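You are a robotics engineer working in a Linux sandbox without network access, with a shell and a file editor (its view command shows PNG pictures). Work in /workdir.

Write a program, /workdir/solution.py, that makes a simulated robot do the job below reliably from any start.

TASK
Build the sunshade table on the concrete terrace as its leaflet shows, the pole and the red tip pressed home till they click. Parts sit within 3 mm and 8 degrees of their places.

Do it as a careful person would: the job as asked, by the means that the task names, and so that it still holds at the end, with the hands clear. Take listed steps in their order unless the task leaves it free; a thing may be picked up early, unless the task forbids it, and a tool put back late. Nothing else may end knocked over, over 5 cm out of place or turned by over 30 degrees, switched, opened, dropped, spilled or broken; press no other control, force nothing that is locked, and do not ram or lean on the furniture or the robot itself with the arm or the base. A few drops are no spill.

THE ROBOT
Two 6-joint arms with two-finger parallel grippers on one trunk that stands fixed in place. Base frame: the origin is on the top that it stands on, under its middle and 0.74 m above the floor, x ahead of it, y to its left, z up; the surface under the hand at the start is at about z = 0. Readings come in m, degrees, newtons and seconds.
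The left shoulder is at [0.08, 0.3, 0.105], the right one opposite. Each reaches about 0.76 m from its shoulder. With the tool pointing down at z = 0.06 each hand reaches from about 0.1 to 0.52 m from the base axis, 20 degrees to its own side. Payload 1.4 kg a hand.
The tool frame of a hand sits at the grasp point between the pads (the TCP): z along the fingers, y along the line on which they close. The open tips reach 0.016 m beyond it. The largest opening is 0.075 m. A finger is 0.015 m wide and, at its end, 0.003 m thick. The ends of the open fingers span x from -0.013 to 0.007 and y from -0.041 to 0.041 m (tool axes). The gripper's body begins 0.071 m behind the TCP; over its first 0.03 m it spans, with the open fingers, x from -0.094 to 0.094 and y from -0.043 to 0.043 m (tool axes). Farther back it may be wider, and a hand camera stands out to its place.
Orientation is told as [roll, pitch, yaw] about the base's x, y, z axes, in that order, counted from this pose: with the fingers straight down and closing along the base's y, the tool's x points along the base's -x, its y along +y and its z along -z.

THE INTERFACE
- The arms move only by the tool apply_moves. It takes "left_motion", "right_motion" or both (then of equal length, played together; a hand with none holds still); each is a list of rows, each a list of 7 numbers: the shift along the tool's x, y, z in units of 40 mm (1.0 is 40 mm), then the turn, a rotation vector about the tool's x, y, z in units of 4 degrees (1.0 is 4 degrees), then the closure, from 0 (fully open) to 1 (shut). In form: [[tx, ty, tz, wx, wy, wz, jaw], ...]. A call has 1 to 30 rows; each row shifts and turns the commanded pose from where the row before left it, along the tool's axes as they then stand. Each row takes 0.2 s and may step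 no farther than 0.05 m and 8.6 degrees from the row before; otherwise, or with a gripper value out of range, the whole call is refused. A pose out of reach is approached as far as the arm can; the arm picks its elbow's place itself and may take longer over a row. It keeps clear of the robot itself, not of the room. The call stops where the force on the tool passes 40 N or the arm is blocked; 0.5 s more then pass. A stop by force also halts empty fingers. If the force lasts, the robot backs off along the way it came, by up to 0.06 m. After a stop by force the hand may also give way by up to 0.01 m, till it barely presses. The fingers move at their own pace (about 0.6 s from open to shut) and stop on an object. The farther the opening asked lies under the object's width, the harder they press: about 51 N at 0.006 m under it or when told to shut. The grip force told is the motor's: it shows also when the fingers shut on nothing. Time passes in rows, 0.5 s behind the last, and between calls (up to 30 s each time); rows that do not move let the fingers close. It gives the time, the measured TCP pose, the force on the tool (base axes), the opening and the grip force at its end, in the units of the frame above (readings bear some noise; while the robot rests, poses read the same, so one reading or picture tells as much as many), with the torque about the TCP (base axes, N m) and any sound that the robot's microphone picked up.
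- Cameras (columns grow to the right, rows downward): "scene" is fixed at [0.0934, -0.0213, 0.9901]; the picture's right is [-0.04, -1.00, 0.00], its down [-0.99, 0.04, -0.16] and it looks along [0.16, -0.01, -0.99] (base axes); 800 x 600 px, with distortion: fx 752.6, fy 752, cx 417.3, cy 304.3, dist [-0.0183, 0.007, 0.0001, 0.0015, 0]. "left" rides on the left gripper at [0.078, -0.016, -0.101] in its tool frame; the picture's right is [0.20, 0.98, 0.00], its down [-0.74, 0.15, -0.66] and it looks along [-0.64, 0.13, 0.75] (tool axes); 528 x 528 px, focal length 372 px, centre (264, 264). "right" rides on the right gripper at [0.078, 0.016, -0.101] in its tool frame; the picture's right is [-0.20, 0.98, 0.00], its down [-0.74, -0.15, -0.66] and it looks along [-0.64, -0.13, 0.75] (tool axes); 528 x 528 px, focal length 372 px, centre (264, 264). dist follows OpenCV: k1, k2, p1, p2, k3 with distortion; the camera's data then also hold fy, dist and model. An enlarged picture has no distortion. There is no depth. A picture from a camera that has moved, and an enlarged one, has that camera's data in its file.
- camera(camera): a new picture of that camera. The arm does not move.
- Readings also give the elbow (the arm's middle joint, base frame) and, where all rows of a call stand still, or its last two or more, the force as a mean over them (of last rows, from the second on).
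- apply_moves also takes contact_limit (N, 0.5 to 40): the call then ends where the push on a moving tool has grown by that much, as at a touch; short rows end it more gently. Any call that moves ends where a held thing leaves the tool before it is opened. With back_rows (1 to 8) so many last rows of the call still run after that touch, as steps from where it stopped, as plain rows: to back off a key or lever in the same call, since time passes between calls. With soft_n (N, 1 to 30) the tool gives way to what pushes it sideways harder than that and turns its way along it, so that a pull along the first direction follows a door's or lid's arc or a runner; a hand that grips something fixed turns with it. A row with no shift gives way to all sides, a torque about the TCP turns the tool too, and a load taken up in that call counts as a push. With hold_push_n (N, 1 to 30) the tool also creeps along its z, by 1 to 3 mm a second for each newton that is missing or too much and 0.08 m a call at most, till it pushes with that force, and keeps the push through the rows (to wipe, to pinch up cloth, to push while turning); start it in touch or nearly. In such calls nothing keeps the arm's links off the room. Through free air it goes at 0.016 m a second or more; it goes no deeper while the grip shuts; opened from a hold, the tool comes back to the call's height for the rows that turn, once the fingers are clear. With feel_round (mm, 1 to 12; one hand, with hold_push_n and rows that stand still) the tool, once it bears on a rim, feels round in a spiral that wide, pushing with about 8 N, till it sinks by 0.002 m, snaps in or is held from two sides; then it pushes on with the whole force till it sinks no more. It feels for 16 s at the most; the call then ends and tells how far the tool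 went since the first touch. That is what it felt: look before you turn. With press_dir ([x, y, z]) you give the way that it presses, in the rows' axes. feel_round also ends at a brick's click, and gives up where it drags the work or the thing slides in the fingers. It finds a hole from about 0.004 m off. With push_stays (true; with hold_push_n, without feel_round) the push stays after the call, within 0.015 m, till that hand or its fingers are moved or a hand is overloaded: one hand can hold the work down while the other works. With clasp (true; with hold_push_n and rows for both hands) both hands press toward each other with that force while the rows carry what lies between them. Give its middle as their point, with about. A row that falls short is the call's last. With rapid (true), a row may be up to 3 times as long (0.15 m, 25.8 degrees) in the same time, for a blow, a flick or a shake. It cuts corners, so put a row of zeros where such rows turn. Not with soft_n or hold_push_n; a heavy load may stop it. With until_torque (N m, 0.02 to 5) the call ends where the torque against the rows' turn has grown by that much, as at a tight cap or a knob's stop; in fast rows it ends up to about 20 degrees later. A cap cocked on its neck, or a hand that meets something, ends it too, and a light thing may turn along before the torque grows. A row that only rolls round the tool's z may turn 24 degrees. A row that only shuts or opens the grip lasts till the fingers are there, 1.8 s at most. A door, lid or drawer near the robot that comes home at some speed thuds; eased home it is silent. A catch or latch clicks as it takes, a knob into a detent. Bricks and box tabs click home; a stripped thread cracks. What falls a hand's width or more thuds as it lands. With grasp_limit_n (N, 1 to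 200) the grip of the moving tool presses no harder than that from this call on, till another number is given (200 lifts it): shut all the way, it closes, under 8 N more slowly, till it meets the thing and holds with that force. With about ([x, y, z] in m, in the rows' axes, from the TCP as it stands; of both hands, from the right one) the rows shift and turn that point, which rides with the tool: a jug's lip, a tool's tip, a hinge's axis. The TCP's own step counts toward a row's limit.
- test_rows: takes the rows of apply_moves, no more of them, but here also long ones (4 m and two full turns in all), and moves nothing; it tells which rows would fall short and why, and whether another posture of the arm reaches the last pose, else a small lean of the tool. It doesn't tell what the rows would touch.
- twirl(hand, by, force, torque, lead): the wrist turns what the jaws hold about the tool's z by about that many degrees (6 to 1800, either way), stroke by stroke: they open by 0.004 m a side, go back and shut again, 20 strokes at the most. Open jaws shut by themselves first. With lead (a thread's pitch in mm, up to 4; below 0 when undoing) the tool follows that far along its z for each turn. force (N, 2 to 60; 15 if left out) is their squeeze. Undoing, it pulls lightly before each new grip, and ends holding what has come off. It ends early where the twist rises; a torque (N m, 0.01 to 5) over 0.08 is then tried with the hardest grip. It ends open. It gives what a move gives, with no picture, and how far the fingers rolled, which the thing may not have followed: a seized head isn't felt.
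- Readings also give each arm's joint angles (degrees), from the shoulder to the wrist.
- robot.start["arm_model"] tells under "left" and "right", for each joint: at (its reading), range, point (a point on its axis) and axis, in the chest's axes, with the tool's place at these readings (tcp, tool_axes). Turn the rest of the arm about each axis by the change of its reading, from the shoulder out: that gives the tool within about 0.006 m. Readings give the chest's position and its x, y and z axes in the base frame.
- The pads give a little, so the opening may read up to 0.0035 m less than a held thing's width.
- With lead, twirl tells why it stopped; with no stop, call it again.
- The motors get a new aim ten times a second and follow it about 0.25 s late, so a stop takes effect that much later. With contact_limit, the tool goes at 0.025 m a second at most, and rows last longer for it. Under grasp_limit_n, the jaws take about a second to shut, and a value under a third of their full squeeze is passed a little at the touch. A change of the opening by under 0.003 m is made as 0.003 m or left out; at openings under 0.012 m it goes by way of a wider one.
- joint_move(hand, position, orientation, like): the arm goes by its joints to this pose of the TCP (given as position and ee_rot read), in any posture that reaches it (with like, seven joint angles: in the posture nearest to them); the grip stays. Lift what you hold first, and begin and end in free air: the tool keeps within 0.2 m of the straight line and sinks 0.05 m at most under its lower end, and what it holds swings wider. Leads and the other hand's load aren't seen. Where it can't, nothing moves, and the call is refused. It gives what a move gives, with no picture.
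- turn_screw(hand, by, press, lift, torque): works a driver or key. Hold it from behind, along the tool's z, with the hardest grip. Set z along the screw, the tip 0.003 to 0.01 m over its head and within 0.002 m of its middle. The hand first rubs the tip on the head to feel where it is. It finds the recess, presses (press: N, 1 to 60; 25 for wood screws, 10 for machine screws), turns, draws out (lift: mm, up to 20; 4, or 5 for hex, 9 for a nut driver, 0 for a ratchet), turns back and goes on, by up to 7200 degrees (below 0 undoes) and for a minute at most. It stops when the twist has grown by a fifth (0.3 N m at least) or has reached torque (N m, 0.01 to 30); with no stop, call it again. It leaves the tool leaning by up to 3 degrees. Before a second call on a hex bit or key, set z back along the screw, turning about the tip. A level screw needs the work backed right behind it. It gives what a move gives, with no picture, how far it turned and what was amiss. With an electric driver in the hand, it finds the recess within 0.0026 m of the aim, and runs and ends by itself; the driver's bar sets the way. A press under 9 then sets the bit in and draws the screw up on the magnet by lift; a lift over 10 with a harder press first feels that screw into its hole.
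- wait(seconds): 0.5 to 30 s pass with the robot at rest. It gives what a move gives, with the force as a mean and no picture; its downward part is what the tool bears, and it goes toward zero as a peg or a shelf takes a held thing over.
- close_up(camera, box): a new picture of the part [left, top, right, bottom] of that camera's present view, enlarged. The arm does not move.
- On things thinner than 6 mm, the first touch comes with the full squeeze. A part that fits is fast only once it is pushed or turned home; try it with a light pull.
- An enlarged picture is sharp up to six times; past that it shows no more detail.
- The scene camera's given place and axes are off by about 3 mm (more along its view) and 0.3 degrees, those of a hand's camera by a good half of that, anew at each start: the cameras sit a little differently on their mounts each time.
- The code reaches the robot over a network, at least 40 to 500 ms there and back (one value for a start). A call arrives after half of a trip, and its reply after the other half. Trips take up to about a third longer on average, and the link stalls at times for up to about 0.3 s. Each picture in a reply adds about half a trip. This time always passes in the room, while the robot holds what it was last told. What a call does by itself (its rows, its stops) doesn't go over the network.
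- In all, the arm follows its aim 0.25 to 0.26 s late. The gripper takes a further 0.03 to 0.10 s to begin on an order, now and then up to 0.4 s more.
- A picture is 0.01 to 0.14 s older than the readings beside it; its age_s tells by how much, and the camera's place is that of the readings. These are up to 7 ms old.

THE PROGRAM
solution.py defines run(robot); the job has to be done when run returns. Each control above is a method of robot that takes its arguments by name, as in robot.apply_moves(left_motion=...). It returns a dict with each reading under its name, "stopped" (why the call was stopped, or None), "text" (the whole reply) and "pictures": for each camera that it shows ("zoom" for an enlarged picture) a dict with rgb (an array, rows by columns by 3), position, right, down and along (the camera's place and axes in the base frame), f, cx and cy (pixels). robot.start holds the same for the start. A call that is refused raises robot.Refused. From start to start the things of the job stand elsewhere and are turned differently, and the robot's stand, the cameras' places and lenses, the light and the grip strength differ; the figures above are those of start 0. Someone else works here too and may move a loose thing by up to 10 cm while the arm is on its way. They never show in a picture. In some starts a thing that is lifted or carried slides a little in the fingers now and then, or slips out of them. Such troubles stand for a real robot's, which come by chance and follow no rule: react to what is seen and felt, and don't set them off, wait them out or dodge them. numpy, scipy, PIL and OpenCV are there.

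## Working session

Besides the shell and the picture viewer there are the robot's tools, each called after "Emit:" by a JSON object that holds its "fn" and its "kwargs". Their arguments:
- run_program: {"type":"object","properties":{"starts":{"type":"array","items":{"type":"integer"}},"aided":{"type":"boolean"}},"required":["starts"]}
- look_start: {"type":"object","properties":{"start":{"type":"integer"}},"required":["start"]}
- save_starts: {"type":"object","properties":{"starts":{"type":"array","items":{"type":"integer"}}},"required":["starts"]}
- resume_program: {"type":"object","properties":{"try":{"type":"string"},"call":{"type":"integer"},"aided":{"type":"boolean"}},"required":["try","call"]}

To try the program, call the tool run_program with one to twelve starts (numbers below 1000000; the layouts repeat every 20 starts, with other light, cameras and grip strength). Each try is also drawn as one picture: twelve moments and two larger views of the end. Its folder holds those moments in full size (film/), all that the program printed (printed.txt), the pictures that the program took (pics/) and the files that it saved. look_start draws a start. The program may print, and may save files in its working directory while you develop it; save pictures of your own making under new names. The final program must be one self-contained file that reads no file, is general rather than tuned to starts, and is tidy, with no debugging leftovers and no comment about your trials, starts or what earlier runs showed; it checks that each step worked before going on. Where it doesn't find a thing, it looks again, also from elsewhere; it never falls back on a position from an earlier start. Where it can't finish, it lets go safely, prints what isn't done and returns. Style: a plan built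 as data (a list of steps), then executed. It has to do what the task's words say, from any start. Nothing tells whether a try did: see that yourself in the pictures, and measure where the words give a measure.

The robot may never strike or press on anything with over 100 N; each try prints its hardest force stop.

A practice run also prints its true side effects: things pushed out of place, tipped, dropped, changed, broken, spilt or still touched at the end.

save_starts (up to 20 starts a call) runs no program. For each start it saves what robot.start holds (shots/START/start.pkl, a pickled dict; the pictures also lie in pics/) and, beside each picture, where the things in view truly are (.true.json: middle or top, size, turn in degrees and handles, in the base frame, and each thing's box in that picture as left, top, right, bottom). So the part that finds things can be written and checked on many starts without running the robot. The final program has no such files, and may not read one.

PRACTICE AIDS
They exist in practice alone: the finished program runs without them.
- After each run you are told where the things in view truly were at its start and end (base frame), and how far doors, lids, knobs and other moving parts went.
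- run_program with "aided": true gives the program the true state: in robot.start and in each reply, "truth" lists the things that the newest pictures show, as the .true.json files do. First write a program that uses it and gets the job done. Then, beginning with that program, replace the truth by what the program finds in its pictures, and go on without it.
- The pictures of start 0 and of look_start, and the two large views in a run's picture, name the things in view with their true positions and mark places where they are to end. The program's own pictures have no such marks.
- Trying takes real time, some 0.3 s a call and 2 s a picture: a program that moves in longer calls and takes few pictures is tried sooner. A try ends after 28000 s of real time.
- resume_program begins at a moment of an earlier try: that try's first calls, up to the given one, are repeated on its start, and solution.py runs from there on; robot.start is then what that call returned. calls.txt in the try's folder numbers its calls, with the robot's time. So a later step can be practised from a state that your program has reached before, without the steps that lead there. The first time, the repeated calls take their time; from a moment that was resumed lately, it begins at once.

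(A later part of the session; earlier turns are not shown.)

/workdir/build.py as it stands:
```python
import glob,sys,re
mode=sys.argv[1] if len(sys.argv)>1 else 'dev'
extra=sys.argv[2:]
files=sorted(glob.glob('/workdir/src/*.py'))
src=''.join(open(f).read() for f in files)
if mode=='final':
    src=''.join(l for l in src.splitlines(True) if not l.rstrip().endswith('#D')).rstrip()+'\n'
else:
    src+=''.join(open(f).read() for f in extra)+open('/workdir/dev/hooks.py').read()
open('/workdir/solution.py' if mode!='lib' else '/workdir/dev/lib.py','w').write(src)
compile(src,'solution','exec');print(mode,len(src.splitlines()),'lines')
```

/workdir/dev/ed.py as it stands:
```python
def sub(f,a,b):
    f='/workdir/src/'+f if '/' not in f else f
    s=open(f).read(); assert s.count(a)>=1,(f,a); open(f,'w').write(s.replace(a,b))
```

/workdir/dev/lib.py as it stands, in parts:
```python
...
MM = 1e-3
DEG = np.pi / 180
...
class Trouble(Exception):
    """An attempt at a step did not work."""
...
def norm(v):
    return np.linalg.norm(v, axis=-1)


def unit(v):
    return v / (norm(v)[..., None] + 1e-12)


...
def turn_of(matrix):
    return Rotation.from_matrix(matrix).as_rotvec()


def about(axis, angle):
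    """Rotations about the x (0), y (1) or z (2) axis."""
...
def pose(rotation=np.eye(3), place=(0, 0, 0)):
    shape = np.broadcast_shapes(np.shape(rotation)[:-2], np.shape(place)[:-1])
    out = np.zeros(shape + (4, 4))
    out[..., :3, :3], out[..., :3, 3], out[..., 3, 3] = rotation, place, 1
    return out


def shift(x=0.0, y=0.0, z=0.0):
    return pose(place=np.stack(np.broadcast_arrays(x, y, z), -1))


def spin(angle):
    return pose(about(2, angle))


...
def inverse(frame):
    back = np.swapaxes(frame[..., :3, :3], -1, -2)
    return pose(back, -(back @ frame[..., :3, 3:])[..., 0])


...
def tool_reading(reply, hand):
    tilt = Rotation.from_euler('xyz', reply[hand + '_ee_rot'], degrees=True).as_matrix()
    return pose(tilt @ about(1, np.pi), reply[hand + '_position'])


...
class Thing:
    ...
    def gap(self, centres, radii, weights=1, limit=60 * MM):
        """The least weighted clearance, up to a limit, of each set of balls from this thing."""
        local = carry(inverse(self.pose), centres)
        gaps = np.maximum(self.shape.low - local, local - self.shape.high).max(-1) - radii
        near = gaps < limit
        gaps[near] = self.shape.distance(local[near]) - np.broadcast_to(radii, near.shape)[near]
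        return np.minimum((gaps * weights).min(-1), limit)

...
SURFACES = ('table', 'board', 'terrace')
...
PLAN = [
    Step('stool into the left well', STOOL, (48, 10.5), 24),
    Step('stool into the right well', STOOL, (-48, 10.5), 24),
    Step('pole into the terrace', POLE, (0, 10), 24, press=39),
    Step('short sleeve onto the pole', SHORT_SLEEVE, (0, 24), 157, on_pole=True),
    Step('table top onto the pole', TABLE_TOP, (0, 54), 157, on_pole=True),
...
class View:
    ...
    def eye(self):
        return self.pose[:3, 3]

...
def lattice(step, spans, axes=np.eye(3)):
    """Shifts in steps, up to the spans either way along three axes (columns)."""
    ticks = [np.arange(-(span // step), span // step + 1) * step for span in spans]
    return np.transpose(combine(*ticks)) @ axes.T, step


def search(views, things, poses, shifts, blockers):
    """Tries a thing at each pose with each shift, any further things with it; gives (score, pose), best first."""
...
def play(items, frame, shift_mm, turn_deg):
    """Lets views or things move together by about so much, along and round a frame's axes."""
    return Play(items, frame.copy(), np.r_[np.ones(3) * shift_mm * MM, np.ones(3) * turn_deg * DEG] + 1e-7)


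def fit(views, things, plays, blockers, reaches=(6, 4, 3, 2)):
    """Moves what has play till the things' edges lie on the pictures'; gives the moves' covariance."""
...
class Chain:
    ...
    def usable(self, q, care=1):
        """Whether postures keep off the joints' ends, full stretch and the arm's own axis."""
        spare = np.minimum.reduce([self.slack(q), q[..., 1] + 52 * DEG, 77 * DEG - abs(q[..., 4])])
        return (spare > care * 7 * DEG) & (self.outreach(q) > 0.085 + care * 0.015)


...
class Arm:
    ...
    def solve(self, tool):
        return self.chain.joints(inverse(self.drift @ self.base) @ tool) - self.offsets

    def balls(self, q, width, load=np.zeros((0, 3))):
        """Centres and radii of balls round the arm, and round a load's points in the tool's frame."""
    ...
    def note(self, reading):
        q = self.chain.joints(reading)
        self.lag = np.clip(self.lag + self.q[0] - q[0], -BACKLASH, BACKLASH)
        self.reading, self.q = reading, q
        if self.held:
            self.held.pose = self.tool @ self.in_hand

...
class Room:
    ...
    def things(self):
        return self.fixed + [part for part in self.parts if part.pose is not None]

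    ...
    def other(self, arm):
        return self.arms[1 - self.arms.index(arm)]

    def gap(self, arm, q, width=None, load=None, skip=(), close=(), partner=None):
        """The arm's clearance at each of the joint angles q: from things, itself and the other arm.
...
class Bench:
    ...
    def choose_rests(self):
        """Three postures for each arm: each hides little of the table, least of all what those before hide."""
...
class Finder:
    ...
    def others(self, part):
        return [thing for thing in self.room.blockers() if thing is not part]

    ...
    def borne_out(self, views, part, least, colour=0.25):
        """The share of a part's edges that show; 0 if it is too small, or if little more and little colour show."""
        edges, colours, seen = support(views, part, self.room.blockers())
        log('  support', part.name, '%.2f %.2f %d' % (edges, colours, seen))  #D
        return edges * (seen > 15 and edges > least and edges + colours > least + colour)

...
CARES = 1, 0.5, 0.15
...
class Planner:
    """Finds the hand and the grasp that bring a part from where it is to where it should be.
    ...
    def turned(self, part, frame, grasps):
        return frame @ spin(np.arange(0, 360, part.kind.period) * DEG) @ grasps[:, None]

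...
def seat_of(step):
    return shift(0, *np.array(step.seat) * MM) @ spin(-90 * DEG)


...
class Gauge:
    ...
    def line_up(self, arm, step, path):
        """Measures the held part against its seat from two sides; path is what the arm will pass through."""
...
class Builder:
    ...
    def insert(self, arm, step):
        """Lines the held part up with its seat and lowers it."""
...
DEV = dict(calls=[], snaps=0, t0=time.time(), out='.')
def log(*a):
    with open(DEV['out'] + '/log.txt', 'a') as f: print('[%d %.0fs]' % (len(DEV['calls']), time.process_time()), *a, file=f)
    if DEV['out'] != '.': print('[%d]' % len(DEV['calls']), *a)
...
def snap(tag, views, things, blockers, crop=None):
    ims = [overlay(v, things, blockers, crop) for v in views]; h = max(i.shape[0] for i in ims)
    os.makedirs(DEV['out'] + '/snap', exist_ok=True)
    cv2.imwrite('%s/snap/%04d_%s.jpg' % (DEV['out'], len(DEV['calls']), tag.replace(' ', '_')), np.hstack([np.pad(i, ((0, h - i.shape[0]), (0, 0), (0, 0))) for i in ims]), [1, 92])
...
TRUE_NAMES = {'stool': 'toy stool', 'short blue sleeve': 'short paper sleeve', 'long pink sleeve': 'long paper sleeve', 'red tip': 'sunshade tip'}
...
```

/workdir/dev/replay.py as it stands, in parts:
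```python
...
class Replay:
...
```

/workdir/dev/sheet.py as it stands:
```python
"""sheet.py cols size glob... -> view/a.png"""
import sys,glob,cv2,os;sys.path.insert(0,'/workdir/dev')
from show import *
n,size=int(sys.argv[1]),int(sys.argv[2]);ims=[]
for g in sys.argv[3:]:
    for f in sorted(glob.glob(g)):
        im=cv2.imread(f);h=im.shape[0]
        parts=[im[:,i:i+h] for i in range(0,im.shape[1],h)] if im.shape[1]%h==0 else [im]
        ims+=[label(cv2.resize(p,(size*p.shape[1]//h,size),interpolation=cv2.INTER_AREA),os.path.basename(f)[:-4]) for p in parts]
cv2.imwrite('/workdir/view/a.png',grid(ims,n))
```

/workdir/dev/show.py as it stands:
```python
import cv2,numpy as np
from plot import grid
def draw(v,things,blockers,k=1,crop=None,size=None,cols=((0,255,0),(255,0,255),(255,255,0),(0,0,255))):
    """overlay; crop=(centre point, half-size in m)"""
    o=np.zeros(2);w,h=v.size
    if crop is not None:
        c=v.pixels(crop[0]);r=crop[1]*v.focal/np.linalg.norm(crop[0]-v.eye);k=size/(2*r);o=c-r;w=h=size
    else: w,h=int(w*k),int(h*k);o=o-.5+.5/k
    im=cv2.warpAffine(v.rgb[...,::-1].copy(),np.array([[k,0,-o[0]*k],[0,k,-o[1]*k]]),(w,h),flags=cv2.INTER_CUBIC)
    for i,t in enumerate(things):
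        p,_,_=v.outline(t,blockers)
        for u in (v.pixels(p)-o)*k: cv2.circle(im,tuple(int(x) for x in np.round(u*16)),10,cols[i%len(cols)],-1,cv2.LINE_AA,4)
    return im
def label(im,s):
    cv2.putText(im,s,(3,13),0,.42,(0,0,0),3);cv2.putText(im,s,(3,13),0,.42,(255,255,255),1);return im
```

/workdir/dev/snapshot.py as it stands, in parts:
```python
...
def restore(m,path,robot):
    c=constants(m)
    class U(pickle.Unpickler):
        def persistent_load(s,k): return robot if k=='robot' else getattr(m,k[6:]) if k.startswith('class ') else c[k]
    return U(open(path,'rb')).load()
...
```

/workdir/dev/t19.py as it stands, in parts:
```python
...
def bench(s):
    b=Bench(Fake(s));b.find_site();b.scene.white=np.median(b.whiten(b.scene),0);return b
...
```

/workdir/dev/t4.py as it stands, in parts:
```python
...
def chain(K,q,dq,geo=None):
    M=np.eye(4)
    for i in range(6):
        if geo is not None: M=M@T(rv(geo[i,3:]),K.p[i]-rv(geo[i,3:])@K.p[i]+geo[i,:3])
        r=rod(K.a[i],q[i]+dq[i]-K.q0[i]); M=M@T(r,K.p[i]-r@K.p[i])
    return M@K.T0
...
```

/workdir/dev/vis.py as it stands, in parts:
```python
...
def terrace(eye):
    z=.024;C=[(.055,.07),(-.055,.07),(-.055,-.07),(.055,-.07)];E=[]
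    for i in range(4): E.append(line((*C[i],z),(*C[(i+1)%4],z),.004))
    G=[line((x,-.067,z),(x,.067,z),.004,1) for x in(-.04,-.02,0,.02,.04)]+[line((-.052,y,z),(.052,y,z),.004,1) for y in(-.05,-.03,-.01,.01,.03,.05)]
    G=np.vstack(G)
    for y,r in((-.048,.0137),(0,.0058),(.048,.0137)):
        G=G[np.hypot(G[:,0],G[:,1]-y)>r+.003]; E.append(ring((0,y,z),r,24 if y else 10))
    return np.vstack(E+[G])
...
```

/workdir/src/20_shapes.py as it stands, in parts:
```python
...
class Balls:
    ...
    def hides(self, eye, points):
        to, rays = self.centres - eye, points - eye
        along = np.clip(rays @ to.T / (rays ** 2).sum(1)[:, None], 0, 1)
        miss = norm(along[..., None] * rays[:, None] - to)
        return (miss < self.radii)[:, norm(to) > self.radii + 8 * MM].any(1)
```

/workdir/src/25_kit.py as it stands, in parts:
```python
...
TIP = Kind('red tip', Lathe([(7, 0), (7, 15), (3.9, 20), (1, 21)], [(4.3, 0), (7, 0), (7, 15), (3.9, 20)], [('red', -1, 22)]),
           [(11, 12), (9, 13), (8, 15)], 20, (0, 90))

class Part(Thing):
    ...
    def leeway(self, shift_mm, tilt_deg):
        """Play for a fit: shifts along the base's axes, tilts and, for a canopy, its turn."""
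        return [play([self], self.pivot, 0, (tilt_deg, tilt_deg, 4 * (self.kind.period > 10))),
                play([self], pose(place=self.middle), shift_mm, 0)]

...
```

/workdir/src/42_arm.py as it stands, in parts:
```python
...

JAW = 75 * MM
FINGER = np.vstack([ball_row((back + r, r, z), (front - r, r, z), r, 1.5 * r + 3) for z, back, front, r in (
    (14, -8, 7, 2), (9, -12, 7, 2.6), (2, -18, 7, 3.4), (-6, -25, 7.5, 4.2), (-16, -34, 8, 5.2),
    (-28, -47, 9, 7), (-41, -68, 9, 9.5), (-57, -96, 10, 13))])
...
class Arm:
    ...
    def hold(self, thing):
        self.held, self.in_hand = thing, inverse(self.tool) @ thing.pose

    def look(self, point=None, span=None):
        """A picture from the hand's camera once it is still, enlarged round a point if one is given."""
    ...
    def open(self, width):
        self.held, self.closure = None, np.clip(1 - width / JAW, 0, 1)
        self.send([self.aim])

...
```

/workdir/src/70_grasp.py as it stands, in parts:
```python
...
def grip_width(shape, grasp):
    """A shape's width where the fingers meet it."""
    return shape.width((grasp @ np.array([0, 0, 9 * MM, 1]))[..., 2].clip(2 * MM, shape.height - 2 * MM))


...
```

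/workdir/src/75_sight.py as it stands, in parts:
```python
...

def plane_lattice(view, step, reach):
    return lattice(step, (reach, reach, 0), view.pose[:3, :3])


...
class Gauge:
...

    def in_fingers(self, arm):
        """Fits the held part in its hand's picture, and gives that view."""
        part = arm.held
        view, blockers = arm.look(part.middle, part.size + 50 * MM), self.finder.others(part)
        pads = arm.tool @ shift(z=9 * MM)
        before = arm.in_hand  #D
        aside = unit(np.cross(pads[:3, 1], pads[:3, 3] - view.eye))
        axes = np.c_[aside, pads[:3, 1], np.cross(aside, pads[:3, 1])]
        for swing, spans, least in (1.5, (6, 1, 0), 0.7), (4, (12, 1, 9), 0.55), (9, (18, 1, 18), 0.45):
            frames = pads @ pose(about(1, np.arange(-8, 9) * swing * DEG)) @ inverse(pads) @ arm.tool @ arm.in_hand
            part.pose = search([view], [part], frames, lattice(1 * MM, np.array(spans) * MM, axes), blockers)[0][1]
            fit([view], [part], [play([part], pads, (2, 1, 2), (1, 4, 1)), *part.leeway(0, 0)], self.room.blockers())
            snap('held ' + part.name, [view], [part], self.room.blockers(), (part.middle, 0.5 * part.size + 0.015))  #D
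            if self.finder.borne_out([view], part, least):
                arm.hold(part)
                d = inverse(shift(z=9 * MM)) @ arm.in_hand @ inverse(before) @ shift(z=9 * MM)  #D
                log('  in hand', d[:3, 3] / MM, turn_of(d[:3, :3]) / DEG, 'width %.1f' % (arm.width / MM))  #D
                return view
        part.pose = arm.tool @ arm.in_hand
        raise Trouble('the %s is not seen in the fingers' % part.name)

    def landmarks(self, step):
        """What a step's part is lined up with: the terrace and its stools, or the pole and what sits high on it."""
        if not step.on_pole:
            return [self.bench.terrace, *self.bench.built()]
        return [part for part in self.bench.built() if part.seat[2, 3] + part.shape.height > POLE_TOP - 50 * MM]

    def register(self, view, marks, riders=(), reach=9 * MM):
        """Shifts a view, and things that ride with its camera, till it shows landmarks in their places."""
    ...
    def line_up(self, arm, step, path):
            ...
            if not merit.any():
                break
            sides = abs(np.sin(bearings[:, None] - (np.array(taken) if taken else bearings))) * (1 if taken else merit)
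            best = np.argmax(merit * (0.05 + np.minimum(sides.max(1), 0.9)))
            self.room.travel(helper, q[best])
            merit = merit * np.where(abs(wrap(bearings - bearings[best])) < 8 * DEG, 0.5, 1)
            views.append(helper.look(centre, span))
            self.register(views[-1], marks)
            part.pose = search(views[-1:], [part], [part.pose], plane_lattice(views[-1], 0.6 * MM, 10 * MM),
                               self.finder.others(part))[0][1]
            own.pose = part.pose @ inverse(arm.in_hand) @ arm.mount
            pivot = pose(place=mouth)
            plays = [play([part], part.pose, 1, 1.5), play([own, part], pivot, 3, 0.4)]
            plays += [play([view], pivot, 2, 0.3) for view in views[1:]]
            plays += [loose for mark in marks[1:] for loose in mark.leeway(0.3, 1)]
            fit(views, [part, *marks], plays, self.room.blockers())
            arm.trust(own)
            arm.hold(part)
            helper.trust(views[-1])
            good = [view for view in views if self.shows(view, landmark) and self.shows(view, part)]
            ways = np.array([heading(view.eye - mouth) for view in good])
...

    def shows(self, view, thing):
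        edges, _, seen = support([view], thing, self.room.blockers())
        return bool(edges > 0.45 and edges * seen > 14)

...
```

View /workdir/view/a.png

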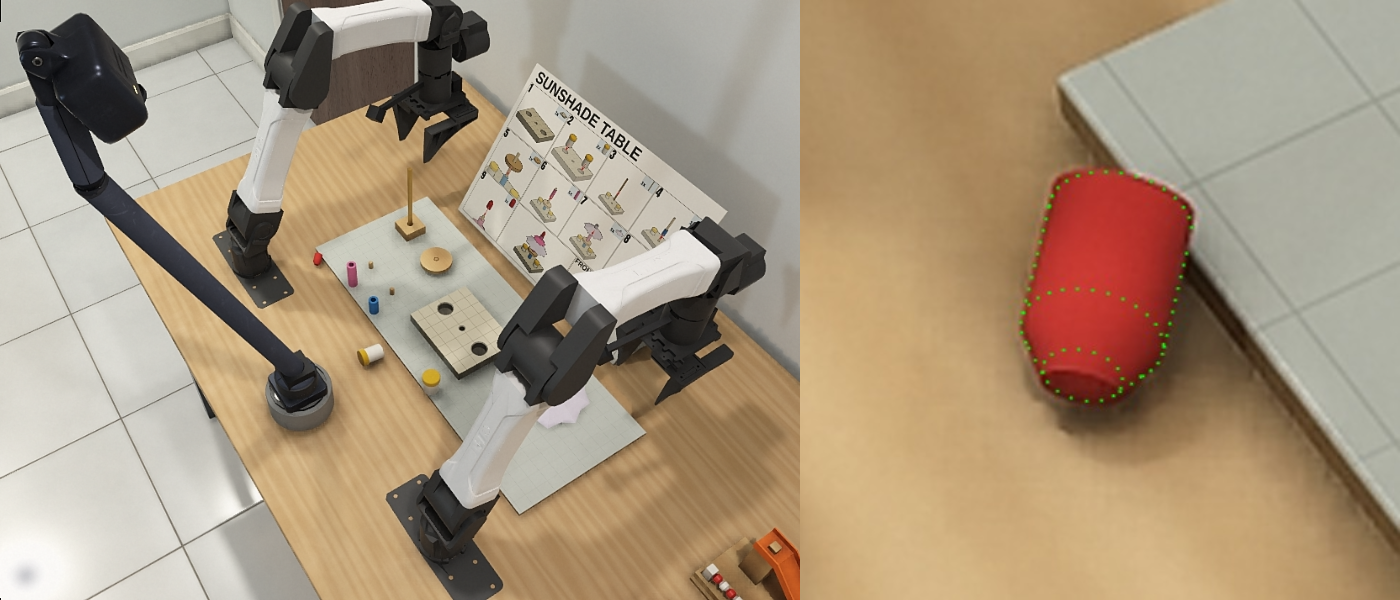

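```bash
cd /workdir; cat /tmp/a.txt /tmp/b.txt | grep runs; ls runs/021_start17/state | tail -3; cat > dev/t31.py <<'EOF'
import sys;sys.path.insert(0,'dev')
from t19 import *
import lib;lib.log=lambda *a:None
b=bench(17);b.choose_rests()
for a in b.arms: a.q=b.rests[a][0]
parts=b.room.parts
for p,st in zip(parts[:-1],PLAN): p.seat=seat_of(st);p.pose=b.terrace.pose@p.seat
p=parts[-1];p.pose=b.terrace.pose@shift(-.1207,.2715,.007)@spin(-162*DEG)@pose(about(1,91*DEG))@shift(z=-.0105)
print(p.middle,p.pose[:3,2],[a.chain.foot for a in b.arms])
pl=Planner(b);G=pl.grasps[p].poses;tools=pl.turned(p,p.pose,G).reshape(-1,4,4)
for care in CARES:
  for arm in b.arms:
    live=(care*abs(tools[:,2,1])<.2)&(tools[:,2,2]<.35);q=arm.solve(tools)
    u=live&arm.chain.usable(q,care);e=u&(q[:,2]>(12+20*care)*DEG)
    print(care,arm.hand,live.sum(),u.sum(),e.sum(),end=' ')
    if e.any():
        close=[t for t in b.room.things() if t.name in SURFACES]
        g=b.room.gap(arm,q[e],.025,np.zeros((0,3)),[p],close);i=g.argmax();print('gap',np.sort(g)[::-1][:5]/MM,(g>care*5*MM).sum(),q[e][i]/DEG,end=' ')
        c,r=arm.balls(q[e][i][None],.025);print([(t.name,round(t.gap(c,r)[0]/MM)) for t in b.room.things()+b.room.bounds if t.gap(c,r)[0]<.02],end='')
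        for rise in .03,.04: 
            q2=arm.solve(shift(z=rise)@tools[e]);print(' up',(arm.chain.usable(q2,care)&(g>care*5*MM)).sum(),end='')
    print()
EOF
python3 dev/t31.py
```

```text
[0.1 0.2 0. ] [-0.9 -0.3 -0. ] [array([0.1, 0.3, 0.1]), array([ 0.1, -0.3,  0.1])]
1 left 522 218 218 gap [-3.9 -5.3 -5.8 -6.7 -8.6] 0 [-15.3 -19.3 132.2  72.5   3.6 -33.4] [('board', -1), ('table', 5), ('red tip', 6)] up 0 up 0
1 right 522 51 42 gap [-11.3 -12.2 -12.3 -18.  -18.4] 0 [81.9 51.3 41.5 67.6 16.6 62.6] [('board', 0), ('table', 1), ('red tip', 6), ('boom', -11), ('foot', 8)] up 0 up 0
0.5 left 882 390 390 gap [-3.9 -5.3 -5.8 -6.7 -8.6] 0 [-15.3 -19.3 132.2  72.5   3.6 -33.4] [('board', -1), ('table', 5), ('red tip', 6)] up 0 up 0
0.5 right 882 165 162 gap [ -5.4  -7.6 -11.3 -12.2 -12.3] 0 [79.4 56.7 30.6 76.2  9.2 61. ] [('board', -1), ('table', 2), ('red tip', 6), ('boom', -2), ('foot', 15)] up 0 up 0
0.15 left 3894 1581 1581 gap [-3.9 -5.3 -5.8 -6.7 -8.6] 0 [-15.3 -19.3 132.2  72.5   3.6 -33.4] [('board', -1), ('table', 5), ('red tip', 6)] up 0 up 0
0.15 right 3894 739 737 gap [ -5.4  -7.6 -11.3 -12.2 -12.3] 0 [79.4 56.7 30.6 76.2  9.2 61. ] [('board', -1), ('table', 2), ('red tip', 6), ('boom', -2), ('foot', 15)] up 0 up 0ls: cannot access 'runs/021_start17/state': No such file or directory
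```

```bash
cd /workdir; sleep 420; cat /tmp/a.txt /tmp/b.txt | grep runs; ls runs/021_start*/state | grep -c line_up; ls -d runs/021_start*/state
```

```text
runs/021_start15 927
15
runs/021_start15/state
runs/021_start17/state
runs/021_start6/state
```

```bash
cd /workdir; ls runs/021_start6/state | tail -2; ls runs/021_start17/state | tail -2; pkill -f dev/snapshot.py; (python3 dev/snapshot.py runs/021_start18 runs/021_start14 runs/021_start5 runs/021_start8 > /tmp/a.txt 2>&1 &); (python3 dev/snapshot.py runs/021_start12 runs/021_start2 runs/021_start1 runs/021_start19 > /tmp/b.txt 2>&1 &)
cat > dev/t32.py <<'EOF'
"""line_up on snapshots, with the recorded views, against the truth"""
import sys,glob,os;sys.path.insert(0,'dev')
import lib,snapshot
from lib import *
from replay import Replay,End
V=os.environ.get('V');DEV['out']='view'
if not V: lib.log=lambda *a:None
if not os.environ.get('SNAP'): lib.snap=lambda *a:None
only=os.environ.get('ONLY','all')
def tilt(p): return np.arccos(np.clip(p[2,2],-1,1))/DEG
def job(run,f,rp):
    rp.i=i=int(os.path.basename(f)[:4]);DEV['calls'][:]=[(0,0,{})]*i
    b,(arm,step,path)=snapshot.restore(lib,f,rp);p=arm.held
    if only!='all' and p.name not in only: return
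    helper=b.room.other(arm);n=[0]
    def travel(a,goal):
        k=0
        while rp.calls[rp.i][0]=='apply_moves' and helper.hand+'_motion' in rp.calls[rp.i][1]:
            a.drift=np.eye(4);a.note(tool_reading(rp.calls[rp.i][2],a.hand));rp.i+=1;k+=1
        if rp.calls[rp.i][0]!='close_up' or rp.calls[rp.i][1]['camera']!=helper.hand: raise Trouble('wants another view')
        n[0]+=1
    b.room.travel=travel;b.gauge.outlooks=lambda *a:(np.zeros((9,6)),np.arange(9.),np.ones(9))
    tr=[t for t in rp.calls[i][2]['truth'] if t['name']==TRUE_NAMES.get(p.name,p.name)]
    tr=min(tr,key=lambda t:norm(t['centre']-p.middle)) if tr else {'tilt':np.nan,'centre':np.full(3,np.nan)}
    ter=[t for c in rp.calls[:i] for t in c[2].get('truth') or [] if t['name']=='concrete terrace'][-1]
    off=np.r_[b.bench.terrace.pose[:2,3]-ter['centre'][:2],0];t0=tilt(p.pose);msg=''
    try: b.gauge.line_up(arm,step,path)
    except Trouble as e: msg=str(e)
    e=(p.middle-tr['centre']-off)/MM
    bad=abs(tilt(p.pose)-tr['tilt'])>2 or abs(e).max()>1.8
    print(run[-11:],i,p.name,'prior %.1f fit %.1f true %.0f'%(t0,tilt(p.pose),tr['tilt']),'err',e,'views',n[0],msg,'<<<<' if bad else '',flush=True)
if __name__=='__main__':
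  for run in sys.argv[1:]:
    run,_,at=run.partition(':');rp=Replay(run)
    for f in sorted(glob.glob(run+'/state/*%s_line_up.pkl'%at)): job(run,f,rp)
EOF
ONLY="bamboo pole,red tip" python3 dev/t32.py runs/021_start6 runs/021_start15 runs/020_start1 runs/020_start11 runs/020_start9
```

```text
0753_before_grip.pkl
0756_attempt.pkl
0886_attempt.pkl
0895_attempt.pkl
/021_start6 242 bamboo pole prior 0.4 fit 1.1 true 4 err [ 1.9  2.9 -0.4] views 1  <<<<
021_start15 294 bamboo pole prior 0.2 fit 0.5 true 0 err [ 0.1  0.3 -1.4] views 1  
/020_start1 256 bamboo pole prior 0.0 fit 0.3 true 0 err [-0.3 -0.1  0.1] views 1  
/020_start1 711 red tip prior 0.5 fit 5.5 true 7 err [-0.5  0.1 -0. ] views 1  
/020_start1 868 red tip prior 0.6 fit 4.4 true 6 err [-0.1  0.2 -0.4] views 1  
020_start11 318 bamboo pole prior 0.1 fit 0.8 true 1 err [-0.7 -0.9 -0. ] views 2  
020_start11 892 red tip prior 0.6 fit 0.3 true 1 err [-0.1 -2.   0.6] views 1 wants another view <<<<
020_start11 990 red tip prior 0.1 fit 9.5 true 16 err [-0.3 -1.1 -0.6] views 1  <<<<
/020_start9 272 bamboo pole prior 0.3 fit 0.8 true 1 err [-0.5  0.7  1. ] views 1 wants another view 
/020_start9 893 red tip prior 0.5 fit 5.4 true 6 err [ 0.2 -0.  -0.7] views 1  
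```

```bash
cd /workdir; cat > /tmp/e12.py <<'EOF'
import sys;sys.path.insert(0,'/workdir/dev')
from ed import sub
f='src/75_sight.py'
s=open(f).read()
a=s.index('    def in_fingers(self, arm):');b=s.index('    def landmarks(self, step):')
s=s[:a]+'''    def in_fingers(self, arm):
        """Fits the held part in its hand's picture with the least slip that explains it, and gives that view."""
        part, fits = arm.held, []
        view, blockers = arm.look(part.middle, part.size + 50 * MM), self.finder.others(part)
        pads, expected = arm.tool @ PADS, part.pose
        before = arm.in_hand  #D
        aside = unit(np.cross(pads[:3, 1], pads[:3, 3] - view.eye))
        axes = np.c_[aside, pads[:3, 1], np.cross(aside, pads[:3, 1])]
        for swing, spans, handicap in SLIPS:
            shifts = lattice(1 * MM, np.array(spans) * MM, axes)
            part.pose = search([view], [part], swung(expected, pads, swing * DEG), shifts, blockers)[0][1]
            plays = [play([part], pads, (2, 1, 2), (1, 0.4 + swing, 1)), *part.leeway(0, 0)]
            fit([view], [part], plays, self.room.blockers())
            fits.append((self.finder.borne_out([view], part, 0.45) - handicap, part.pose))
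            if fits[-1][0] > 0.72:
                break
        merit, part.pose = max(fits, key=lambda entry: entry[0])
        snap('held ' + part.name, [view], [part], self.room.blockers(), (part.middle, 0.5 * part.size + 0.015))  #D
        if merit <= 0:
            part.pose = expected
            raise Trouble('the %s is not seen in the fingers' % part.name)
        arm.hold(part)
        d = inverse(PADS) @ arm.in_hand @ inverse(before) @ PADS  #D
        log('  in hand', d[:3, 3] / MM, turn_of(d[:3, :3]) / DEG, 'width %.1f' % (arm.width / MM))  #D
        return view

'''+s[b:]
s=s.replace('''def plane_lattice(view, step, reach):
    return lattice(step, (reach, reach, 0), view.pose[:3, :3])
''','''# Ever larger slips in the fingers: step of the swing in degrees, spans of the slide in mm, and how unlikely it is.
SLIPS = (0, (4, 1, 0), 0), (1.5, (6, 1, 0), 0.1), (4, (12, 1, 9), 0.13), (9, (18, 1, 18), 0.16)


def plane_lattice(view, step, reach):
    return lattice(step, (reach, reach, 0), view.pose[:3, :3])


def swung(frame, pads, step):
    """A held part's pose, swung between the pads by up to eight steps either way."""
    return pads @ pose(about(1, np.unique(np.arange(-8, 9) * step))) @ inverse(pads) @ frame
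''')
s=s.replace('''            part.pose = search(views[-1:], [part], [part.pose], plane_lattice(views[-1], 0.6 * MM, 10 * MM),
                               self.finder.others(part))[0][1]
            own.pose = part.pose @ inverse(arm.in_hand) @ arm.mount
''','''            self.locate(arm, views[-1])
            own.pose = arm.tool @ arm.mount
            self.register(own, [part, *marks], reach=6 * MM)
''')
s=s.replace('''    def shows(self, view, thing):''','''    def locate(self, arm, view):
        """Finds the held part in the other hand's view: the hand may be a little off, the part swung in its fingers."""
        part, pads = arm.held, arm.tool @ PADS
        step, expected = 1.5 * MM / part.size, part.pose
        found = search([view], [part], swung(expected, pads, step), plane_lattice(view, 0.6 * MM, 10 * MM),
                       self.finder.others(part))
        log('  scores', [(round(turn_of(pads[:3, :3].T @ f[:3, :3] @ expected[:3, :3].T @ pads[:3, :3])[1] / step), round(1000 * s)) for s, f in found[:17]])  #D
        part.pose = max(found, key=lambda entry: entry[0] - 0.003 * norm(entry[1][:3, 2] - expected[:3, 2]) / step)[1]
        arm.drift = pose(place=(part.pose @ inverse(expected) @ pads - pads)[:3, 3]) @ arm.drift

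    def shows(self, view, thing):''')
s=s.replace("plays = [play([part], part.pose, 1, 1.5), play([own, part], pivot, 3, 0.4)]","plays = [play([part], arm.tool @ PADS, 1, 1.5), play([own, part], pivot, 3, 0.4)]")
open(f,'w').write(s)
sub('42_arm.py','JAW = 75 * MM\n','JAW = 75 * MM\nPADS = shift(z=9 * MM)\n')
sub('70_grasp.py','(grasp @ np.array([0, 0, 9 * MM, 1]))[..., 2]','(grasp @ PADS)[..., 2, 3]')
sub('20_shapes.py','return (miss < self.radii)[:,','return (miss < self.radii + 0.8 * MM)[:,')
sub('25_kit.py','[(11, 12), (9, 13), (8, 15)]','[(11, 12), (9, 13), (8, 15), (13, 12), (12, 14.5)]')
EOF
python3 /tmp/e12.py; python3 build.py lib; V=1 ONLY="bamboo pole,red tip" python3 dev/t32.py runs/021_start6 runs/021_start15 runs/020_start1 runs/020_start11 runs/020_start9 | cut -c1-250
```

```text
lib 2107 lines
[242]   support bamboo pole 0.82 0.82 170
[242]   in hand [-0.6  0.   0.6] [ 0.  -0.1  0. ] width 6.7
[242]   scores [(6, 810), (5, 784), (7, 747), (4, 704), (8, 670), (3, 641), (1, 590), (2, 572), (0, 550), (-1, 481), (-2, 461), (-3, 439), (-4, 433), (-5, 399), (-6, 395), (-7, 379), (-8, 366)]
[242]   line up [-6.   6.3 11. ] tilt [ 2.5 -2.9] drift [-0.9  0.1  0.7] ways [ 129.2 -144.1] [[72, 97], [100, 97]]
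/021_start6 242 bamboo pole prior 0.4 fit 3.8 true 4 err [ 1.2 -1.4  0.3] views 1  
[294]   support bamboo pole 0.64 0.86 183
[294]   support bamboo pole 0.81 0.84 170
[294]   support bamboo pole 0.76 0.92 171
[294]   support bamboo pole 0.62 0.95 169
[294]   in hand [-3.6  0.5 -2.8] [ 0.6  2.2 -0.3] width 6.8
[294]   scores [(-3, 948), (-2, 925), (-4, 887), (-1, 848), (-5, 826), (-6, 779), (0, 742), (2, 732), (1, 696), (-7, 682), (3, 678), (7, 660), (5, 657), (6, 649), (4, 635), (8, 575), (-8, 532)]
[294]   line up [-2.   3.8 17.8] tilt [ 0.5 -0.4] drift [0.4 3.  3.6] ways [109.  177.9] [[69, 55], [100, 98]]
021_start15 294 bamboo pole prior 0.2 fit 0.6 true 0 err [ 0.6  0.3 -1.7] views 1  
[256]   support bamboo pole 0.81 0.62 179
[256]   in hand [-0.6 -0.1 -2.3] [ 0.1  0.3 -0. ] width 6.8
[256]   scores [(-1, 982), (-2, 924), (0, 901), (-3, 850), (1, 817), (-4, 810), (2, 783), (-5, 768), (3, 749), (-6, 722), (4, 707), (-7, 705), (5, 677), (6, 637), (7, 636), (8, 608), (-8, 600)]
[256]   line up [ 0.   0.  12.7] tilt [-0.3 -0.2] drift [-0.5  0.2  0. ] ways [ 169.5 -114.9] [[75, 97], [99, 99]]
/020_start1 256 bamboo pole prior 0.0 fit 0.4 true 0 err [-0.4 -0.2  0.2] views 1  
[711]   support red tip 0.85 0.54 31
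[711]   in hand [ 0.2  0.1 -0.4] [ 0.1 -0.  -0.1] width 13.3
[711]   scores [(-3, 576), (-2, 569), (-1, 556), (-4, 502), (0, 457), (-5, 432), (1, 425), (6, 418), (2, 406), (5, 403), (8, 399), (3, 392), (7, 392), (-8, 385), (-7, 362), (4, 361), (-6, 353)]
[711]   line up [ 1.7 -0.1 12.8] tilt [-8.  -1.5] drift [ 0.8  0.4 -0.4] ways [-163.1  -97.4] [[80, 90], [91, 75]]
/020_start1 711 red tip prior 0.5 fit 8.2 true 7 err [-0.8 -0.4  0.2] views 1  
[868]   support red tip 0.85 0.65 33
[868]   in hand [ 0.3 -0.1 -0.5] [-0.  -0.1  0. ] width 13.3
[868]   scores [(-2, 727), (-3, 699), (-1, 659), (3, 632), (8, 625), (5, 625), (7, 621), (6, 620), (4, 619), (1, 618), (-4, 613), (2, 607), (0, 585), (-5, 550), (-6, 515), (-7, 508), (-8, 487)]
[868]   line up [ 1.6  2.1 12.1] tilt [ 0.7 -4.6] drift [-0.   0.1 -0.3] ways [-75.7 171.3] [[89, 84], [81, 79]]
/020_start1 868 red tip prior 0.6 fit 4.6 true 6 err [-0.2  0.3 -0.4] views 1  
[318]   support bamboo pole 0.72 0.77 187
[318]   in hand [-0.1  0.   0.2] [ 0.1  0.2 -0. ] width 6.9
[318]   scores [(-2, 938), (-1, 911), (-3, 871), (-4, 809), (0, 787), (-5, 766), (1, 705), (-6, 689), (2, 660), (-7, 646), (3, 630), (-8, 605), (4, 589), (6, 543), (7, 537), (5, 535), (8, 519)]
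[318]   line up [-0.6 -0.  10.2] tilt [0.  0.9] drift [-0.1  1.3  0.7] ways [ 97.8 175.5] [[73, 96], [70, 97]]
020_start11 318 bamboo pole prior 0.1 fit 0.9 true 1 err [-0.6 -0.9 -0.3] views 1  
[892]   support red tip 0.82 0.33 38
[892]   in hand [-0.2  0.1  0.4] [-0.1 -0.   0.1] width 13.2
[892]   scores [(-1, 775), (0, 743), (-2, 730), (1, 660), (-3, 621), (2, 584), (-4, 550), (3, 530), (5, 495), (4, 488), (-5, 479), (6, 455), (-6, 439), (-7, 434), (-8, 420), (7, 406), (8, 402)]
[892]   line up [-1.2 -0.1 12.5] tilt [0.3 1.1] drift [-0.8 -1.4 -0.1] ways [  78.1 -173. ] [[82, 78], [89, 73]]
020_start11 892 red tip prior 0.6 fit 1.2 true 1 err [-0.1 -1.9  0. ] views 1  <<<<
[990]   support red tip 0.62 0.64 39
[990]   support red tip 0.75 0.71 38
[990]   support red tip 0.86 0.72 35
[990]   in hand [-1.7  0.2  2.5] [ -0.1 -12.4   0.1] width 13.2
[990]   scores [(1, 682), (-1, 672), (0, 656), (-2, 622), (3, 610), (2, 609), (-3, 568), (-4, 559), (-5, 554), (5, 537), (6, 530), (4, 509), (-6, 506), (8, 472), (7, 468), (-7, 467), (-8, 421)]
[990]   line up [-2.  -3.9 12.3] tilt [ 3.7 10. ] drift [-0.2  1.1  0.3] ways [  77.  -167.3] [[86, 73], [75, 92]]
020_start11 990 red tip prior 0.1 fit 10.8 true 16 err [-0.4 -1.1 -0.4] views 1  <<<<
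[272]   support bamboo pole 0.84 0.69 179
[272]   in hand [-0.8  0.  -2.8] [ 0.2  0.4 -0.1] width 6.8
[272]   scores [(1, 825), (0, 807), (-1, 780), (2, 776), (-2, 746), (3, 743), (4, 713), (-3, 690), (-4, 631), (5, 613), (6, 610), (-5, 608), (-6, 578), (-7, 559), (-8, 537), (7, 500), (8, 489)]
[272]   line up [-1.7  0.2 16.4] tilt [ 0.7 -0.2] drift [-0.5 -0.2  0.3] ways [137.6] [[72, 100], [89, 21]]
/020_start9 272 bamboo pole prior 0.3 fit 0.7 true 1 err [-0.8  1.   0.9] views 1 wants another view 
[893]   support red tip 0.86 0.60 33
[893]   in hand [ 0.1  0.  -0.2] [-0. -0.  0.] width 13.2
[893]   scores [(-1, 690), (-2, 687), (3, 640), (2, 638), (6, 638), (-3, 637), (4, 630), (0, 624), (1, 622), (-4, 614), (5, 614), (7, 605), (8, 591), (-7, 530), (-8, 522), (-5, 510), (-6, 486)]
[893]   line up [-1.1 -0.1  8.8] tilt [ 1.8 -4.9] drift [ 0.6 -0.3 -0.7] ways [-76.9 178. ] [[88, 85], [78, 75]]
/020_start9 893 red tip prior 0.5 fit 5.2 true 6 err [ 0.2 -0.  -0.7] views 1  
```

```bash
cd /workdir; rm -rf view/snap; SNAP=1 ONLY="bamboo pole" python3 dev/t32.py runs/021_start15 runs/020_start9 runs/020_start11 >/dev/null; SNAP=1 python3 dev/t32.py runs/020_start11:0990; python3 dev/sheet.py 3 520 'view/snap/*'
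```

```text
020_start11 990 red tip prior 0.1 fit 10.8 true 16 err [-0.4 -1.1 -0.4] views 1  <<<<
```

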